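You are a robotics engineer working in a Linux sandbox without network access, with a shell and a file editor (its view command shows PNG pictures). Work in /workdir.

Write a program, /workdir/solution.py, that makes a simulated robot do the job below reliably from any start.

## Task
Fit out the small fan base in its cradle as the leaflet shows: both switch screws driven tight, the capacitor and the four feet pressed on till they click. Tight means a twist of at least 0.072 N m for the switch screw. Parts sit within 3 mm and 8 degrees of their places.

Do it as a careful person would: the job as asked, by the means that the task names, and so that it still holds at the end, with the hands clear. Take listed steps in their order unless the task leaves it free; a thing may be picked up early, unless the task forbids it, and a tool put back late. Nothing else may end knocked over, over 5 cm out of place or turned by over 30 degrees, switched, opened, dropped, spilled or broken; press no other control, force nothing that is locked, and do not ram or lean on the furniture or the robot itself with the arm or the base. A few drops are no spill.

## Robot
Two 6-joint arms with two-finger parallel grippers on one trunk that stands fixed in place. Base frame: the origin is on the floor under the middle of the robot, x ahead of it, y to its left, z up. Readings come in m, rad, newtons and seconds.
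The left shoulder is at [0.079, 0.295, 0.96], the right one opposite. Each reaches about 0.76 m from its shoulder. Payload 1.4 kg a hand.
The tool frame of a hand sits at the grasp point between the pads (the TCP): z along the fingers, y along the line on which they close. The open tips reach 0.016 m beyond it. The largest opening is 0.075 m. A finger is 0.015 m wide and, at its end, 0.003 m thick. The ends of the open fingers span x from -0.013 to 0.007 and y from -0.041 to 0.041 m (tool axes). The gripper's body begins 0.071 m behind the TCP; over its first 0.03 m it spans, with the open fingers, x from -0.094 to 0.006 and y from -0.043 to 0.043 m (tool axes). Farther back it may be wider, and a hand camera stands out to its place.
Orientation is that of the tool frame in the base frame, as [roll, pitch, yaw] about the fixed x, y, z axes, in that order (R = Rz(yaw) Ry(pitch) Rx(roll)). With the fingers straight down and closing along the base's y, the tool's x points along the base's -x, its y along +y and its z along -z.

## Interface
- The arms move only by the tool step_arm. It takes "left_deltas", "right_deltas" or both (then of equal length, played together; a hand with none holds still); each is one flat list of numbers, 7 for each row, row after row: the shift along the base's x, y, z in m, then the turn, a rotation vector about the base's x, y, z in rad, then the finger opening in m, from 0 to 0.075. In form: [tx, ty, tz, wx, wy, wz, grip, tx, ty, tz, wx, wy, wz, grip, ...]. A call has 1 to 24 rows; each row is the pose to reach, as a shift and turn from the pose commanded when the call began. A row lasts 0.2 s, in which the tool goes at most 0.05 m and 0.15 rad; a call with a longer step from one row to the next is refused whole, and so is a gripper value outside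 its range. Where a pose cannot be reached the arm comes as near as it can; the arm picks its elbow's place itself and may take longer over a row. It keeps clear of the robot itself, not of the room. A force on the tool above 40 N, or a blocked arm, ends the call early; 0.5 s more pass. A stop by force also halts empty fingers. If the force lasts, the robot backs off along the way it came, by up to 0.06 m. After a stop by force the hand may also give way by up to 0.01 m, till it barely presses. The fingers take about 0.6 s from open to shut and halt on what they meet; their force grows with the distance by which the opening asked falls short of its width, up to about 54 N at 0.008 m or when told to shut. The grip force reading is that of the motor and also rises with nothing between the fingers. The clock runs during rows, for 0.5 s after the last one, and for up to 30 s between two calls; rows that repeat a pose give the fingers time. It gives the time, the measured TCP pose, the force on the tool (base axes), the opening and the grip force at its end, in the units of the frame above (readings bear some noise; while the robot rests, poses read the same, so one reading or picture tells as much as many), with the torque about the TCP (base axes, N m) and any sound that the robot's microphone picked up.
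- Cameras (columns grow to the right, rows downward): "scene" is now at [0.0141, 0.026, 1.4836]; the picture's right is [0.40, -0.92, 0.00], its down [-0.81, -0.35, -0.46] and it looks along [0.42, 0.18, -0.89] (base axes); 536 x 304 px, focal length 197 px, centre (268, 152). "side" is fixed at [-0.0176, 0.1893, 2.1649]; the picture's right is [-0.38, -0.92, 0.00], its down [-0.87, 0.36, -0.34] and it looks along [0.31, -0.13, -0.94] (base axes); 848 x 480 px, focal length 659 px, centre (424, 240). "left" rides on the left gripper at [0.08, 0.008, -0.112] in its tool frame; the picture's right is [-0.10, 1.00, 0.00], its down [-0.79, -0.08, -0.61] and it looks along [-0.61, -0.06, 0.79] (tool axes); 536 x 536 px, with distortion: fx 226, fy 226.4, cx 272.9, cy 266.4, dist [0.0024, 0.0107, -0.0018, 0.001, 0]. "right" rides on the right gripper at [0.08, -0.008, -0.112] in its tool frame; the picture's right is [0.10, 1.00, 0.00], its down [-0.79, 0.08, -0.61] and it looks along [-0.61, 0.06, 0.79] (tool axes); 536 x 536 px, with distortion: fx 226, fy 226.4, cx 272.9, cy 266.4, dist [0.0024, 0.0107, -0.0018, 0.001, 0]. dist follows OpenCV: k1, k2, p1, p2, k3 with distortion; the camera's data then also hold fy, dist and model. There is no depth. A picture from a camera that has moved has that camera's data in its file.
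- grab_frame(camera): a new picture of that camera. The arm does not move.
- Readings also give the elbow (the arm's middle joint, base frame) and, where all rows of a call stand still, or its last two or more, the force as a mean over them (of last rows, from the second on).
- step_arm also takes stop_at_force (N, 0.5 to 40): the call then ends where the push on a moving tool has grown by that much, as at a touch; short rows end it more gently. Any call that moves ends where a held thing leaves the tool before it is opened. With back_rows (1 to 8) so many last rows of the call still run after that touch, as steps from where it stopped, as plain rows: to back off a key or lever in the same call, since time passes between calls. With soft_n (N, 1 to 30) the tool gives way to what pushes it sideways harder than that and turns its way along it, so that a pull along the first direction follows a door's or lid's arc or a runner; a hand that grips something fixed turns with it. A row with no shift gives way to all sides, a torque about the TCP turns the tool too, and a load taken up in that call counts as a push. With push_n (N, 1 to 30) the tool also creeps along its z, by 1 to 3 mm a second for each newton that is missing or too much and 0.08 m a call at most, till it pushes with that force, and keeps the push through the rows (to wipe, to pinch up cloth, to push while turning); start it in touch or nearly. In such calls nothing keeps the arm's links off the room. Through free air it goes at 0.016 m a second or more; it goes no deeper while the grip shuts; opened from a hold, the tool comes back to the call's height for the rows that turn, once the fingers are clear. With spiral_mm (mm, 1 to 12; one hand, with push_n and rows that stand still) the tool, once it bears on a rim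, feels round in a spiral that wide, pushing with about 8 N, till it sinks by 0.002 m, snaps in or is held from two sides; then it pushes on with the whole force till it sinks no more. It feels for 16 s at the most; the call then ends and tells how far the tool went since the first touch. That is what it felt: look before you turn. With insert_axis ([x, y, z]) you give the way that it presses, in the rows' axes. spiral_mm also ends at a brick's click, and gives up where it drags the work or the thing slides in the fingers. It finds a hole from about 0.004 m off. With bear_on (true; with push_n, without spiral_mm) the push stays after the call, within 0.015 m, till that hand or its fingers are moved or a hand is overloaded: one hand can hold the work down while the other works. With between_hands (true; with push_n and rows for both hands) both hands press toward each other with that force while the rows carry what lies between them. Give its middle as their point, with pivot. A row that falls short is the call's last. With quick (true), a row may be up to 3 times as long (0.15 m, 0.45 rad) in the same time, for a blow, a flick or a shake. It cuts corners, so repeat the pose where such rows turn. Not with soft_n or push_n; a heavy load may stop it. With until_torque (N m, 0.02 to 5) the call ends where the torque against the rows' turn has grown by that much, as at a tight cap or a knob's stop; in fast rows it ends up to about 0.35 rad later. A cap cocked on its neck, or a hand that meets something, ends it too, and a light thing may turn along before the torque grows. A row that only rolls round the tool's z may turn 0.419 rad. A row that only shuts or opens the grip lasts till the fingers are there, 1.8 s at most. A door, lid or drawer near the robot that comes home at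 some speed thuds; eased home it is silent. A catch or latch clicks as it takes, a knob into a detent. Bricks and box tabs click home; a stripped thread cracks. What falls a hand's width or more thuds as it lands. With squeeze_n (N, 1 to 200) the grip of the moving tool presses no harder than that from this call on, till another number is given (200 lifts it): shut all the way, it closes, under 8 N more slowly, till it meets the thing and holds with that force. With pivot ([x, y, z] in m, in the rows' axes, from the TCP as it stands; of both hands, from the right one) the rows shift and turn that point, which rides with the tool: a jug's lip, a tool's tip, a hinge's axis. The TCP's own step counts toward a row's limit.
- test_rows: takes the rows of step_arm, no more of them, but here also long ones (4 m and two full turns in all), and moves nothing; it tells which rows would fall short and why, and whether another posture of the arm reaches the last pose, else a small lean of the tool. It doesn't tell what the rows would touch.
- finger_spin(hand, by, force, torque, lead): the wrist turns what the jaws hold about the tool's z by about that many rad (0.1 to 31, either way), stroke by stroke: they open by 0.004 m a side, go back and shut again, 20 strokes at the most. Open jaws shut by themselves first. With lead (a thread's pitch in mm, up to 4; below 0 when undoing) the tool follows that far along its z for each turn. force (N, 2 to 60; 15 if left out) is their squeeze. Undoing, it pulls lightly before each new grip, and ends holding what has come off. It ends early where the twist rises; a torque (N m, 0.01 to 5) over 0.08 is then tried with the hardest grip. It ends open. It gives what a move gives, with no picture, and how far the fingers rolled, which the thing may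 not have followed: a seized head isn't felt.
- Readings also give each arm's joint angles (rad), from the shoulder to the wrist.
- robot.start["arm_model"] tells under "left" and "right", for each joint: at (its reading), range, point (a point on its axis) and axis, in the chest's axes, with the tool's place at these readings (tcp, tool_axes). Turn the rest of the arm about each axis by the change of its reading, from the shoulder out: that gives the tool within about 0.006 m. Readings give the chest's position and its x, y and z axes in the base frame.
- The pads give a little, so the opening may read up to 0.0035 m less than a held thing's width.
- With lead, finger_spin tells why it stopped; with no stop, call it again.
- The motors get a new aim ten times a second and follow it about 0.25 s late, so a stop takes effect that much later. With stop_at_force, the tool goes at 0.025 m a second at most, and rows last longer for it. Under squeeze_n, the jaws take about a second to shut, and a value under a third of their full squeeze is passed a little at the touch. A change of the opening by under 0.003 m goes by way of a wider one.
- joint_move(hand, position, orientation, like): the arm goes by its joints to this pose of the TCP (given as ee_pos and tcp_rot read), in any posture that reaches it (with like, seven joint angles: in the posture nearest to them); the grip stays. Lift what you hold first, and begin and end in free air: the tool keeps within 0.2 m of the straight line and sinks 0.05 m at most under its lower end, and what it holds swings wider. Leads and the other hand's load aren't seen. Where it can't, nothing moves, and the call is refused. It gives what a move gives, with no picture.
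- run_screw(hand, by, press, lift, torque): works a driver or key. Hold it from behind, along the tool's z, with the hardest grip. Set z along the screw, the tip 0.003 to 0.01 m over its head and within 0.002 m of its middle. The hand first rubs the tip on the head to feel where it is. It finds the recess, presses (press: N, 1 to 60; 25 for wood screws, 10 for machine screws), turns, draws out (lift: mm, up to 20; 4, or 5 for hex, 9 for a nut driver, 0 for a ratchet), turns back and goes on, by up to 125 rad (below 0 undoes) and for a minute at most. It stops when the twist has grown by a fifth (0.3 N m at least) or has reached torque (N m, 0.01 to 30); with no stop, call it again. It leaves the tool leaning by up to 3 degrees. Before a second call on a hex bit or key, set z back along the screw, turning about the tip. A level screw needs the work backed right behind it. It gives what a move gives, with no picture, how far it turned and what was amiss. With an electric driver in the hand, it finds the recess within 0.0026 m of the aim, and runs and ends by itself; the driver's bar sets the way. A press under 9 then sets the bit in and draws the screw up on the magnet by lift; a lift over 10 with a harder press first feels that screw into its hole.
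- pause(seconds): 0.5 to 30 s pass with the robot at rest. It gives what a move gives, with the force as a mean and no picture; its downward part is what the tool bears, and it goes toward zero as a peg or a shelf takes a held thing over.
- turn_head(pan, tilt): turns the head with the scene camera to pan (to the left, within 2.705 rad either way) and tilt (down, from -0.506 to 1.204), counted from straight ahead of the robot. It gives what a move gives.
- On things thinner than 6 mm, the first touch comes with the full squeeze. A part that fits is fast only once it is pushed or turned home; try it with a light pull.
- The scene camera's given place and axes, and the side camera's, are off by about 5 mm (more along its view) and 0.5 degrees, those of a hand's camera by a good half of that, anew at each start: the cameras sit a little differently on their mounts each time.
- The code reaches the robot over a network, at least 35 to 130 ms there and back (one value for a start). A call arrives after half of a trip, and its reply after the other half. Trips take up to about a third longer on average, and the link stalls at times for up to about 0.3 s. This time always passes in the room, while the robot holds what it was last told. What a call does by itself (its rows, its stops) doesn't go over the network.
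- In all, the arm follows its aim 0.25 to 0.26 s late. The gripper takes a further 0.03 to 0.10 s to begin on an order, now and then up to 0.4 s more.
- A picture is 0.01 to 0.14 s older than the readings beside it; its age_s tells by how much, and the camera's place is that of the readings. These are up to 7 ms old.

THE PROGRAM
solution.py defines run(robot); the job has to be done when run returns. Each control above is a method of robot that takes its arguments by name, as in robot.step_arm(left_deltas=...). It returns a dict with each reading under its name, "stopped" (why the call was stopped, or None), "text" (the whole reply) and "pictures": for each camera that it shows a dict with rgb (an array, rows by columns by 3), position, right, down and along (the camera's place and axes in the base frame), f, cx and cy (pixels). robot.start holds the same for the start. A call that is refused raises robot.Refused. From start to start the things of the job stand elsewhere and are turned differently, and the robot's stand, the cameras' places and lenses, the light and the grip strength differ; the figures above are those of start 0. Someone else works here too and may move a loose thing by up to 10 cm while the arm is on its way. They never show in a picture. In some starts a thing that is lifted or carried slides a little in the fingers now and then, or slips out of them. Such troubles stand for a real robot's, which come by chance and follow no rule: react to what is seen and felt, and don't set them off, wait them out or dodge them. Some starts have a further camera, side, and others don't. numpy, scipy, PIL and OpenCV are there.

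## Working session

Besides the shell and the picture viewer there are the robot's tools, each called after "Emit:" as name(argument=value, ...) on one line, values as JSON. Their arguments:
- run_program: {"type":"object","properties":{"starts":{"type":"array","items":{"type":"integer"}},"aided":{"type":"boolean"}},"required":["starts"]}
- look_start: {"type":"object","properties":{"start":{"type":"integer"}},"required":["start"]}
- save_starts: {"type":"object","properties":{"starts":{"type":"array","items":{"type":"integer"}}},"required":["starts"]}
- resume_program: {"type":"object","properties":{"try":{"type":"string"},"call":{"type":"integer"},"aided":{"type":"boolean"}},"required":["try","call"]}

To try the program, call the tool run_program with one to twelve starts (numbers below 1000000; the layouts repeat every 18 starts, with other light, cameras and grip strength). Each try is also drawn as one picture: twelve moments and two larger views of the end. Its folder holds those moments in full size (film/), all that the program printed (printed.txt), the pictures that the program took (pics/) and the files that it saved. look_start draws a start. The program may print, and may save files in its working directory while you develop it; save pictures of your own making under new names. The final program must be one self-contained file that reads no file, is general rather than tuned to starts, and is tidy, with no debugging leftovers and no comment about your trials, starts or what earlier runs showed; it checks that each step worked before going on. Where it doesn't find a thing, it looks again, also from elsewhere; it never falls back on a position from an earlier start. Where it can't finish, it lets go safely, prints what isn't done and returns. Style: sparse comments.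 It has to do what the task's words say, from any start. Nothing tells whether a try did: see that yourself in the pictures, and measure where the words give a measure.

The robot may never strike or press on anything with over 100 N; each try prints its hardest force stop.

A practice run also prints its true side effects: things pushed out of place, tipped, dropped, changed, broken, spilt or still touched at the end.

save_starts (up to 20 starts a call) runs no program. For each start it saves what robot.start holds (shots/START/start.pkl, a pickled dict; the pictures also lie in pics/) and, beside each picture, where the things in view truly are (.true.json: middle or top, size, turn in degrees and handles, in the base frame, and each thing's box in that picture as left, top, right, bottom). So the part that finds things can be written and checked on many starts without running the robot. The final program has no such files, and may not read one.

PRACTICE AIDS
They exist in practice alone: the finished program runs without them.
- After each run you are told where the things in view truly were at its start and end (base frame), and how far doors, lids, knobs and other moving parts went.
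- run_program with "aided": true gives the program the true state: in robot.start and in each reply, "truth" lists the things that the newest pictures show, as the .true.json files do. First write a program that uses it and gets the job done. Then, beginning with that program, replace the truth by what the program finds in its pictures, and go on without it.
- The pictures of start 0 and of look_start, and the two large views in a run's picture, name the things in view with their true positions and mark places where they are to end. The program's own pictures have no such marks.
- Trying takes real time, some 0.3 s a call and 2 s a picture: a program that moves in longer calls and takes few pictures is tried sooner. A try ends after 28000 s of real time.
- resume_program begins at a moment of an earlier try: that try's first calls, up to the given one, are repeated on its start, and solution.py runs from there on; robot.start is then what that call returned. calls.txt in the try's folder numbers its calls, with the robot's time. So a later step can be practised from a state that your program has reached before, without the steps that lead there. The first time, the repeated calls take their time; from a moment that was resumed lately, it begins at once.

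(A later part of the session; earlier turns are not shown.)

View /workdir/tmp/a.png

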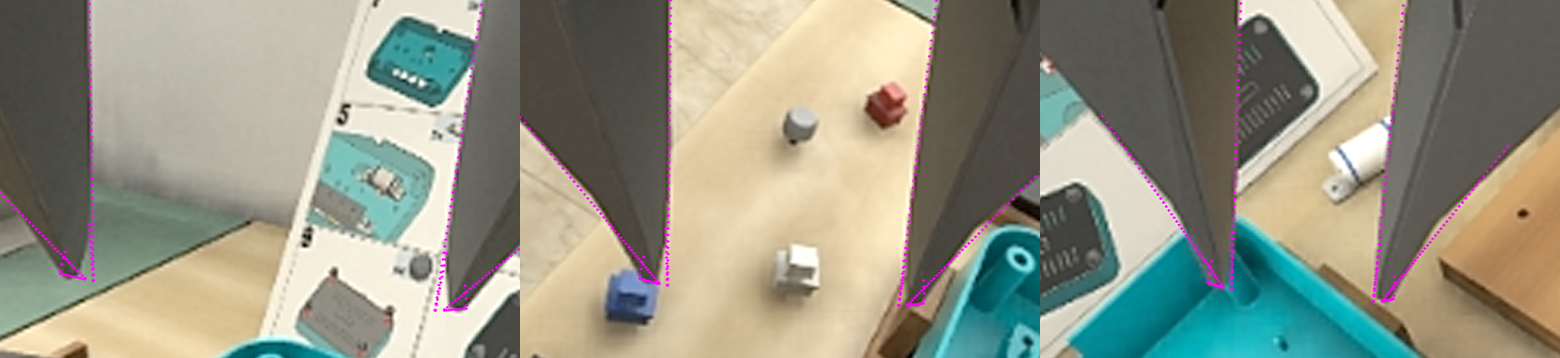

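```bash
cd /workdir && ls src tmp && wc -l src/*.py && cat build.sh && cat src/kin.py src/shape.py
```

```text
src:
arm.py
devarm.py
devlog.py
hand.py
kin.py
parts.py
see.py
shape.py
world.py

tmp:
a.png
b.png
b7.py
bp.py
bviews.pkl
c.png
c2.py
c3.py
c4.py
cal.py
cal2.py
calib.pkl
close.py
crop.py
dev.py
e.py
fitbase.py
fitfinger.py
fitparts.py
grid.py
k.py
kin0.py
l.py
lay2.py
layouts.py
mock.py
pegs.py
rp.py
side0.png
side1.png
side2.png
t.py
t1.py
t2.py
t3.py
t4.py
  197 src/arm.py
   31 src/devarm.py
   19 src/devlog.py
   37 src/hand.py
  133 src/kin.py
   93 src/parts.py
  153 src/see.py
  102 src/shape.py
  165 src/world.py
  930 total
#!/bin/bash
cd /workdir; cat src/{kin,shape,see,parts,hand,arm,world}.py $(ls src/{find,plan,job}.py 2>/dev/null) "$@" > solution.py; python -c "import ast;ast.parse(open('solution.py').read())"
import functools
import math

import numpy as np
import cv2
from scipy.spatial.distance import cdist
from scipy.spatial.transform import Rotation

EX, EY, EZ = np.eye(3)
HANDS = ('left', 'right')


def rot(v):
    return cv2.Rodrigues(np.array(v, float))[0]


def rotvec(R):
    return Rotation.from_matrix(R).as_rotvec()


def pose(R=None, p=(0, 0, 0)):
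    T = np.eye(4)
    if R is not None:
        T[:3, :3] = R
    T[:3, 3] = p
    return T


def inv(T):
    return pose(T[:3, :3].T, -T[:3, :3].T @ T[:3, 3])


def apply(T, pts):
    return np.asarray(pts, float) @ T[:3, :3].T + T[:3, 3]


def unit(v):
    v = np.asarray(v, float)
    return v / (np.linalg.norm(v) + 1e-12)


def wrap(a, period=2 * math.pi):
    return (a + period / 2) % period - period / 2


def yaw_of(T):
    return math.atan2(T[1, 0], T[0, 0])


def flat(x, y, z, yaw=0.0):
    return pose(rot(EZ * yaw), (x, y, z))


def shifted(T, d):
    return pose(T[:3, :3], T[:3, 3] + np.asarray(d, float))


def between(A, B, s):
    return pose(rot(s * rotvec(B[:3, :3] @ A[:3, :3].T)) @ A[:3, :3], A[:3, 3] + s * (B[:3, 3] - A[:3, 3]))


def twist(x):
    return pose(rot(x[3:]), x[:3])


def untwist(T):
    return np.r_[T[:3, 3], rotvec(T[:3, :3])]


def adjoint(T):
    R = T[:3, :3]
    return np.block([[R, np.cross(T[:3, 3], R.T).T], [np.zeros((3, 3)), R]])


class Chain:
    """One arm's joints, unwound to their zero readings, in the base frame."""

    def __init__(self, start, hand):
        m = start['arm_model'][hand]
        keep = [0, 1, 3, 4, 5, 6]
        P = np.array(m['point'], float)[keep]
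        A = np.array(m['axis'], float)[keep]
        T = pose(np.array(m['tool_axes'], float).T, m['tcp'])
        for i, a in enumerate(np.array(m['at'])[keep]):
            R = rot(-unit(A[i]) * a)
            M = pose(R, P[i] - R @ P[i])
            P[i + 1:], A[i + 1:], T = apply(M, P[i + 1:]), A[i + 1:] @ R.T, M @ T
        up = np.array([0, 0, round(start['chest position'][2], 3)])
        self.P, self.A = np.round(P, 3) + up, np.round(A)
        self.home = pose(np.round(T[:3, :3]), np.round(T[:3, 3], 4) + up)
        self.lo, self.hi = np.array(m['range'], float)[keep].T
        self.side = 1 if hand == 'left' else -1
        self.wrist = np.array([self.P[3, 0], self.P[0, 1], self.P[4, 2]])
        self.wrist_in_tool = apply(inv(self.home), self.wrist)

    def frames(self, q):
        M, out = np.eye(4), []
        for p, a, x in zip(self.P, self.A, q):
            R = rot(a * x)
            M = M @ pose(R, p - R @ p)
            out.append(M)
        return out

    def fk(self, q):
        return self.frames(q)[-1] @ self.home

    def jacobian(self, q):
        F = self.frames(q)
        tip = (F[-1] @ self.home)[:3, 3]
        ax = np.array([M[:3, :3] @ a for M, a in zip(F, self.A)])
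        at = np.array([apply(M, p) for M, p in zip(F, self.P)])
        return np.vstack([np.cross(ax, tip - at).T, ax.T])

    def ik(self, T):
        """Elbow-up joint angles for a tool pose, and the room left to the nearest limit (below 0: out of reach)."""
        W = apply(T, self.wrist_in_tool) - self.P[0]
        az = math.atan2(W[1], W[0])
        R = rot(-EZ * az) @ T[:3, :3]
        z = R[:, 2]
        pitch = math.atan2(z[0], z[2]) % (2 * math.pi)
        q5 = math.acos(max(-1, min(1, -self.side * z[1])))
        upper, fore = self.P[2] - self.P[1], self.P[3] - self.P[2]
        a, b, c = upper[2], math.hypot(fore[0], fore[2]), self.P[4, 2] - self.P[3, 2]
        r = math.hypot(W[0], W[1]) - (self.P[1, 0] - self.P[0, 0]) - c * math.sin(pitch)
        h = W[2] + self.P[0, 2] - self.P[1, 2] - c * math.cos(pitch)
        d = math.hypot(r, h)
        bend = math.acos(max(-1, min(1, (d * d - a * a - b * b) / (2 * a * b))))
        q1 = math.atan2(r, h) - math.atan2(b * math.sin(bend), a + b * math.cos(bend))
        q3 = bend - math.atan2(fore[0], fore[2])
        S = (rot(EY * pitch) @ rot(self.A[4] * q5)).T @ R @ self.home[:3, :3].T
        q = np.array([az * self.A[0, 2], q1, q3, pitch - q1 - q3, q5, math.atan2(S[0, 2], S[0, 0])])
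        room = min((q - self.lo).min(), (self.hi - q).min(), (a + b - d) * 20)
        return q, room


# ---------------------------------------------------------------- shapes (dimensions in mm)

MM = 1e-3


def rect(w, d, r=0.0, at=(0, 0)):
    if r <= 0:
        return np.array([[w, -d], [w, d], [-w, d], [-w, -d]]) / 2 + at
    a = np.linspace(0, math.pi / 2, 5)
    arcs = [np.c_[sx * (w / 2 - r) + r * np.cos(a + k * math.pi / 2), sy * (d / 2 - r) + r * np.sin(a + k * math.pi / 2)]
            for k, (sx, sy) in enumerate([(1, 1), (-1, 1), (-1, -1), (1, -1)])]
    return np.vstack(arcs) + at


def disc(d, at=(0, 0), n=16):
    a = np.arange(n) * 2 * math.pi / n
    return np.c_[np.cos(a), np.sin(a)] * d / 2 * 2 / (1 + math.cos(math.pi / n)) + at


class Shape:
    """Convex solids, and points along the edges that a camera can see."""

    def __init__(self, step=2.0, tone=None):
        self.step, self.tone, self.solids, self.faces, self.rows = step, tone, [], [], []

    def edge(self, a, b, n1, n2, outline_only):
        """The face with the normal n1 lies to the left of the way from a to b."""
        k = max(1, round(np.linalg.norm(b - a) / self.step + 0.013))
        for s in (np.arange(k) + 0.5) / k:
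            self.rows.append(np.r_[(a + s * (b - a)) * MM, unit(b - a), n1, n2, outline_only])

    def prism(self, low, z0, z1, high=None, T=None, edges='tbs', solid=True, inward=False):
        """edges: t, b, s for the top, bottom and sides; a capital takes them only where they form an outline."""
        T = np.eye(4) if T is None else T
        high = low if high is None else high
        n = len(low)
        A, B = apply(T, np.c_[low, np.full(n, z0)]), apply(T, np.c_[high, np.full(n, z1)])
        A2, B2, up = np.roll(A, -1, 0), np.roll(B, -1, 0), T[:3, 2]
        N = np.cross(B2 - A, B - A2)
        N *= (-1 if inward else 1) / np.linalg.norm(N, axis=1)[:, None]
        for i in range(n):
            if 't' in edges.lower():
                self.edge(*(B[i], B2[i])[::-1 if inward else 1], up, N[i], 'T' in edges)
            if 'b' in edges.lower():
                self.edge(*(A2[i], A[i])[::-1 if inward else 1], -up, N[i], 'B' in edges)
            if 's' in edges.lower():
                self.edge(A[i], B[i], N[i - 1], N[i], 'S' in edges or N[i - 1] @ N[i] > 0.8)
        if solid:
            normals = np.vstack([N, up, -up])
            self.solids.append(np.c_[normals, np.sum(normals * np.vstack([A, B[0], A[0]]), 1) * MM])
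            self.faces.append([np.array([A[i], A2[i], B2[i], B[i]]) * MM for i in range(n)] + [B * MM, A[::-1] * MM])
        return self

    def mark(self, poly, z, T=None):
        T = np.eye(4) if T is None else T
        A = apply(T, np.c_[poly, np.full(len(poly), z)])
        for a, b in zip(A, np.roll(A, -1, 0)):
            self.edge(b, a, T[:3, 2], T[:3, 2], False)
        return self

    def done(self):
        E = np.array(self.rows).reshape(-1, 13)
        self.P, self.tan, self.n1, self.n2, self.outline = E[:, :3], E[:, 3:6], E[:, 6:9], E[:, 9:12], E[:, 12] > 0
        self.corners = [np.vstack(f[-2:]) for f in self.faces]
        self.hull = np.vstack(self.corners)
        balls = [np.r_[(c.max(0) + c.min(0)) / 2, np.linalg.norm(c - (c.max(0) + c.min(0)) / 2, axis=1).max()] for c in self.corners + [self.hull]]
        self.balls, self.ball = np.array(balls[:-1]), balls[-1]
        return self

    def blocks(self, pts, eye, grow=0.0):
        """Which of the points are hidden from the eye."""
        hid = np.zeros(len(pts), bool)
        ray = eye - pts
        length = np.linalg.norm(ray, axis=1)
        ray = ray / length[:, None]
        for planes, ball in zip(self.solids, self.balls):
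            to = ball[:3] - pts
            along = np.sum(to * ray, 1)
            near = np.nonzero((np.sum(to * to, 1) - np.maximum(along, 0) ** 2 < (ball[3] + 2 * abs(grow)) ** 2) & ~hid)[0]
            if len(near):
                rate = ray[near] @ planes[:, :3].T
                t = (planes[:, 3] + grow - pts[near] @ planes[:, :3].T) / np.where(abs(rate) < 1e-9, 1e-9, rate)
                enter = np.where(rate <= -1e-9, t, 0).max(1).clip(0)
                leave = np.minimum(np.where(rate > -1e-9, t, 9).min(1), length[near])
                hid[near] = leave > enter
        return hid

    def seen(self, eye):
        ray = eye - self.P
        ray /= np.linalg.norm(ray, axis=1)[:, None]
        f1, f2 = np.sum(ray * self.n1, 1), np.sum(ray * self.n2, 1)
        idx = np.nonzero(np.where(self.outline, (f1 > 0) != (f2 > 0), np.maximum(f1, f2) > 0.05))[0]
        return idx[~self.blocks(self.P[idx] + ray[idx] * 4e-4, eye, -5e-5)]

    def depth(self, pts):
        """Signed distance of the points from the solids (never more than the true one)."""
        d = np.full(len(pts), 1.0)
        for planes in self.solids:
            d = np.minimum(d, (pts @ planes[:, :3].T - planes[:, 3]).max(1))
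        return d
```

```bash
cd /workdir && cat src/see.py src/parts.py src/hand.py
```

```text
# ---------------------------------------------------------------- pictures

class View:
    """A picture, its camera's pose T and the shapes that may hide things in it."""

    def __init__(self, pic):
        self.rgb = pic['rgb']
        self.f = np.array([pic['f'], pic.get('fy', pic['f'])], float)
        self.c = np.array([pic['cx'], pic['cy']], float)
        self.dist = np.array(pic.get('dist', np.zeros(5)), float)
        U, _, V = np.linalg.svd(np.array([pic['right'], pic['down'], pic['along']], float).T)
        self.told = pose(U @ V, pic['position'])
        self.T = self.told.copy()
        self.img = cv2.GaussianBlur(self.rgb.astype(np.float32), (0, 0), 0.6)
        self.img *= 170 / max(np.percentile(self.img, 90), 20)
        self.hiders = []

    def pixels(self, X):
        x, y = (X[:, :2] / np.maximum(X[:, 2:], 1e-3)).clip(-3, 3).T
        k1, k2, p1, p2, k3 = self.dist
        r = x * x + y * y
        g = 1 + r * (k1 + r * (k2 + r * k3))
        return np.c_[x * g + 2 * p1 * x * y + p2 * (r + 2 * x * x), y * g + p1 * (r + 2 * y * y) + 2 * p2 * x * y] * self.f + self.c

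    def project(self, pts):
        return self.pixels(apply(inv(self.T), np.atleast_2d(pts)))

    def rays(self, uv):
        K = np.array([[self.f[0], 0, self.c[0]], [0, self.f[1], self.c[1]], [0, 0, 1]])
        n = cv2.undistortPoints(np.asarray(uv, float).reshape(-1, 1, 2), K, self.dist)[:, 0]
        return np.c_[n, np.ones(len(n))] @ self.T[:3, :3].T

    def on_level(self, uv, z):
        d = self.rays(uv)
        return self.T[:3, 3] + d * ((z - self.T[2, 3]) / np.minimum(d[:, 2], -1e-3))[:, None]

    def inside(self, uv, rim=3):
        h, w = self.rgb.shape[:2]
        return (uv[:, 0] > rim) & (uv[:, 0] < w - 1 - rim) & (uv[:, 1] > rim) & (uv[:, 1] < h - 1 - rim)

    def hidden(self, pts, but=None):
        hid = np.zeros(len(pts), bool)
        for shape, T, grow in self.hiders:
            if T is not but:
                back = inv(T)
                hid |= shape.blocks(apply(back, pts), apply(back, self.T[:3, 3]), grow)
        return hid

    def colours(self, uv):
        uv = np.asarray(uv, np.float32)
        rows = uv.reshape(len(uv), -1, 2)
        out = cv2.remap(self.img, rows[..., 0], rows[..., 1], cv2.INTER_LINEAR, borderMode=cv2.BORDER_REPLICATE)
        return out.reshape(uv.shape[:-1] + (3,))

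    def visible(self, shape, T):
        idx = shape.seen(apply(inv(T), self.T[:3, 3]))
        pts = apply(T, shape.P[idx])
        X = apply(inv(self.T), pts)
        ok = self.inside(self.pixels(X)) & (X[:, 2] > 0.01)
        ok[ok] = ~self.hidden(pts[ok])
        return idx[ok]

    def contour(self, shape, T, idx):
        M = inv(self.T) @ T
        X = apply(M, shape.P[idx])
        uv = self.pixels(X)
        t = self.pixels(X + shape.tan[idx] @ M[:3, :3].T * 1e-4) - uv
        t /= np.linalg.norm(t, axis=1)[:, None] + 1e-12
        facing = np.sum(X * (shape.n1[idx] @ M[:3, :3].T), 1) < 0
        return X, uv, t[:, ::-1] * (-1, 1) * np.where(facing, 1, -1)[:, None]

    def edges(self, uv, n, reach, tone=None):
        """For each point the offset along its normal to the likeliest edge, and that edge's contrast."""
        s = np.arange(-math.ceil(reach * 2) - 2, math.ceil(reach * 2) + 3) * 0.5
        line = uv[:, None] + n[:, None] * s[:, None]
        t = (n[:, ::-1] * (1, -1))[:, None]
        c = (self.colours(line) + self.colours(line + t * 0.8) + self.colours(line - t * 0.8)) / 3
        fall = c[:, :-2] - c[:, 2:]
        g = np.linalg.norm(fall, axis=2)
        mid, s = g[:, 1:-1], s[2:-2]
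        score = np.sqrt(mid) * ((mid >= g[:, :-2]) & (mid > g[:, 2:])) * np.exp(-0.7 * (s / reach) ** 2)
        if tone is not None:
            score *= fall[:, 1:-1] @ tone > 0
        k, i = score.argmax(1), np.arange(len(uv))
        a, b, c = g[i, k], g[i, k + 1], g[i, k + 2]
        return s[k] + 0.25 * (a - c) / np.minimum(a - 2 * b + c, -1e-6), b * (score[i, k] > 0)


class Fit:
    def __init__(self, T, info, share, count):
        self.T, self.info, self.share, self.count = T, info, share, count


def fit_edges(shape, T, views, sigma, reaches=(5, 3, 2, 1.5, 1.5), prior=None):
    """Move a shape onto the pictures' edges. sigma: how far it may stray from the prior, in its own axes."""
    prior = T if prior is None else prior
    shapes = shape if isinstance(shape, list) else [shape] * len(views)
    stiff = np.diag(1 / np.square(sigma)) if np.ndim(sigma) == 1 else sigma
    info, share, count, seen = np.zeros((6, 6)), 0.0, 0, None
    for turn, reach in enumerate(reaches):
        if turn % 2 == 0:
            seen = [v.visible(s, T) for v, s in zip(views, shapes)]
        J, r, g = [], [], []
        for v, shape, idx in zip(views, shapes, seen):
            if len(idx):
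                X, uv, n = v.contour(shape, T, idx)
                off, contrast = v.edges(uv, n, reach, shape.tone)
                m = n * v.f / X[:, 2:]
                m = np.c_[m, -np.sum(m * X[:, :2], 1) / X[:, 2]] @ v.T[:3, :3].T @ T[:3, :3]
                J.append(np.c_[m, np.cross(shape.P[idx], m)])
                r.append(off)
                g.append(contrast)
        if not J:
            return Fit(T, info, 0.0, 0)
        J, r, g = np.vstack(J), np.concatenate(r), np.concatenate(g)
        trust = np.clip((g - 3) / 20, 0, 1)
        x, away = np.zeros(6), untwist(inv(prior) @ T)
        for scale in (0.6 * reach, 0.35 * reach, 0.25 * reach):
            w = trust / (1 + ((r - J @ x) / scale) ** 2) ** 2 / max(0.6, 0.3 * reach) ** 2
            info = J.T @ (J * w[:, None])
            x = np.linalg.solve(info + stiff, J.T @ (w * r) - stiff @ away)
        T = T @ twist(x)
        count = len(r)
        share = float(np.mean((abs(r - J @ x) < 0.8) & (g > 6)))
    return Fit(T, info, share, count)


def swing_to_match(shape, T, view, span, rolls=(0.0,)):
    """Turn the camera so that the shape's edges lie on the picture's; the search covers span pixels either way."""
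    img = cv2.GaussianBlur(view.img, (0, 0), 1.0)
    gx, gy = cv2.Sobel(img, cv2.CV_32F, 1, 0, scale=0.125), cv2.Sobel(img, cv2.CV_32F, 0, 1, scale=0.125)
    maps = []
    for a in np.arange(8) * math.pi / 8:
        along = np.linalg.norm(gx * math.cos(a) + gy * math.sin(a), axis=2)
        across = np.linalg.norm(gy * math.cos(a) - gx * math.sin(a), axis=2)
        maps.append(cv2.GaussianBlur(np.clip(along - across, 0, 12), (0, 0), 1.2))
    maps = np.pad(np.array(maps), ((0, 0), (1, 1), (1, 1)))
    idx = view.visible(shape, T)
    if len(idx) < 20:
        return view.T
    idx = idx[::max(1, len(idx) // 250)]
    X, uv, n = view.contour(shape, T, idx)
    kind = np.round(np.arctan2(n[:, 1], n[:, 0]) * 8 / math.pi).astype(int) % 8
    aim = unit(X.mean(0))
    a = unit(np.cross(aim, EY))
    steps = np.arange(-span, span + 1, 2.5) / view.f[0]
    turns = np.array([i * a + j * np.cross(aim, a) + r * aim for i in steps for j in steps for r in rolls])
    R = Rotation.from_rotvec(turns).as_matrix()
    px = np.round(view.pixels(np.einsum('kij,nj->kni', R, X).reshape(-1, 3))).astype(int).reshape(len(R), -1, 2) + 1
    score = maps[kind, px[..., 1].clip(0, maps.shape[1] - 1), px[..., 0].clip(0, maps.shape[2] - 1)].sum(1)
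    return view.T @ pose(R[score.argmax()].T)


# ---------------------------------------------------------------- the things of the job

TABLE = 0.74
FLOOR, BOSS, POST, RIM = 39.0, 53.35, 76.75, 80.0
POSTS = [(x, y) for x in (56, -56) for y in (81, -81)]


def base_shape():
    s = Shape(3.0, np.array([-0.8, 1, 1]))
    outer, inner = rect(150, 200, 24.6), rect(144.6, 194.6, 21.9)
    s.prism(outer, 36, RIM, edges='t', solid=False).prism(inner, FLOOR, RIM, edges='t', solid=False, inward=True)
    s.rows = [r for r in s.rows if r[0] < 0.06 or abs(r[1]) > 0.01]
    for k in range(len(outer)):
        s.prism(np.array([inner[k - 1], outer[k - 1], outer[k], inner[k]]), 36, RIM, edges='')
    s.step = 2.0
    for at in POSTS:
        s.prism(disc(14, at), FLOOR, POST, edges='t').mark(disc(6.3, at, 12), POST)
    for y in (-1, 1):
        s.prism(rect(14, 23.1, 3.3, (-34, y * 56.4)), FLOOR, BOSS, edges='t').mark(disc(4.85, (-34, y * 61), 12), BOSS)
    for y in (-33, -11, 11, 33):
        s.mark(rect(20.35, 16.3, 0, (-34, y)), FLOOR)
    return s.mark(disc(23.35, (44, 0), 24), FLOOR).done()


def holes(s, d, y, z):
    return s.mark(disc(d, (0, y), 12), z).mark(disc(d, (0, -y), 12), z)


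def key_shape():
    s = Shape(1.5).prism(rect(20.2, 16.2), 1.5, 12.5, edges='bs').prism(rect(23, 19), 12.5, 14.5)
    return s.prism(rect(13.7, 11.7), 14.5, 26).done()


def switch_shape():
    s = Shape(2).prism(rect(27.3, 91.5), 0.2, 15.6).prism(rect(18.2, 138, 3), 0, 3, edges='tB')
    return holes(holes(s, 5.85, 61, 3), 4.55, 50.5, 3).prism(rect(1.5, 72), 15.6, 22, edges='').done()


def weight_shape():
    return holes(Shape(2).prism(rect(34, 44, 4.2), 0, 18), 5.65, 12, 18).done()


def terminal_shape():
    s = holes(Shape(1.5).prism(rect(15.9, 32, 2.2), 0, 13.8), 4.65, 8, 13.8)
    for at in [(x, y) for x in (-4, 4) for y in (-13, 0, 13)]:
        s.mark(disc(3.55, at, 8), 14.8)
    return s.done()


def grommet_shape():
    s = Shape(1.5).prism(rect(3.3, 13.8), 0, 14.6)
    for x in (-4.15, 4.15):
        s.prism(rect(5, 22, 0, (x, 0)), 0, 14.6)
    s.rows = [r for r in s.rows if abs(r[0]) > 0.00166 or abs(r[1]) > 0.00689]
    return s.done()


def capacitor_shape():
    s = holes(Shape(2).prism(rect(18, 64, 3.9), 0, 4), 4.6, 27, 4)
    can = disc(24, n=24)
    for side in (-1, 1):
        T = pose(rot(EX * side * math.pi / 2), (0, 0, 14.5))
        s.prism(can, 0, 20, T=T, edges='S').prism(can, 20, 21, disc(22, n=24), T=T, edges='tB')
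        for y in (13.5, 16):
            first = len(s.rows)
            s.prism(disc(24.1, n=24), y - 1, y, T=T, edges='t', solid=False)
            for r in s.rows[first:]:
                r[6:9] = r[9:12]
    return s.done()


def turned(step, profile, n=24):
    """A round thing from (height, diameter) pairs."""
    s = Shape(step)
    for (z0, d0), (z1, d1) in zip(profile, profile[1:]):
        if z1 > z0:
            s.prism(disc(d0, n=n), z0, z1, disc(d1, n=n), edges='tBS' if z1 == profile[-1][0] else 'TBS')
    return s.done()


def plate_shape():
    s = Shape(4).prism(rect(143.2, 193.1, 21), 0, 3.2, edges='TB')
    s.step = 2
    for at in POSTS:
        s.mark(disc(7.5, at, 12), 3.2)
    return s.prism(rect(12, 40), 3.2, 12.4).done()


BASE = base_shape()
FOOT = turned(1.5, [(0, 6), (11.5, 6), (11.5, 20), (21, 20), (24, 16.5)])
SCREW = turned(1, [(0, 5), (12, 5), (12, 9), (14.3, 9), (16, 7)], 16)


# ---------------------------------------------------------------- the hand

DOWN = np.diag([-1.0, 1, -1])
# height along the tool, front and back edge of the pad, thickness
FINGER = np.array([[-60, 9.5, -61, 21], [4, 5.2, -15, 5.5], [16, 4.5, -6, 2.5]])


def finger_cut(level, y):
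    _, front, back, thick = level
    cut = np.array([[front, 0], [front, thick], [back, min(thick, 4)], [back, 0]])
    return (cut + (0, abs(y)))[::1 if y > 0 else -1] * (1, 1 if y > 0 else -1)


@functools.lru_cache(None)
def hand_shape(gap):
    s = Shape(1.5).prism(rect(104, 100, 0, (-43, 0)), -210, -68, edges='')
    for y in (-gap / 2 - 1e-3, gap / 2 + 1e-3):
        s.prism(rect(104, 26, 0, (-43, y + math.copysign(12, y))), -72, -58, edges='')
        for a, b in zip(FINGER, FINGER[1:]):
            s.prism(finger_cut(a, y), a[0], b[0], finger_cut(b, y), edges='')
    return s.done()


@functools.lru_cache(None)
def hand_balls(gap, side):
    """The hand as balls (x, y, z, radius) in the tool frame."""
    out = []
    for z in (16, 12, 8, 4, 0, -5, -10, -16, -22, -29, -36, -44, -52, -60):
        front, back, thick = (np.interp(z, FINGER[:, 0], FINGER[:, k]) for k in (1, 2, 3))
        for x in np.linspace(front, back, 3 if z > -8 else 5):
            out += [(x, k * (gap / 2 + t), z, 0) for k in (-1, 1) for t in (0, thick if x > back else min(thick, 4))]
    out += [(x, y, -80, 10) for x in (-84, -58, -30, -2) for y in np.linspace(-1, 1, 5) * max(33, gap / 2 + 15)]
    out += [(-44, 0, -120, 36), (-44, 0, -160, 42), (-44, 0, -200, 45), (86, 8 * side, -120, 18)]
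    out += [(x, x / 10 * side, -103 - x / 5, 8) for x in (15, 30, 45, 60)]
    return np.array(out, float) * MM
```

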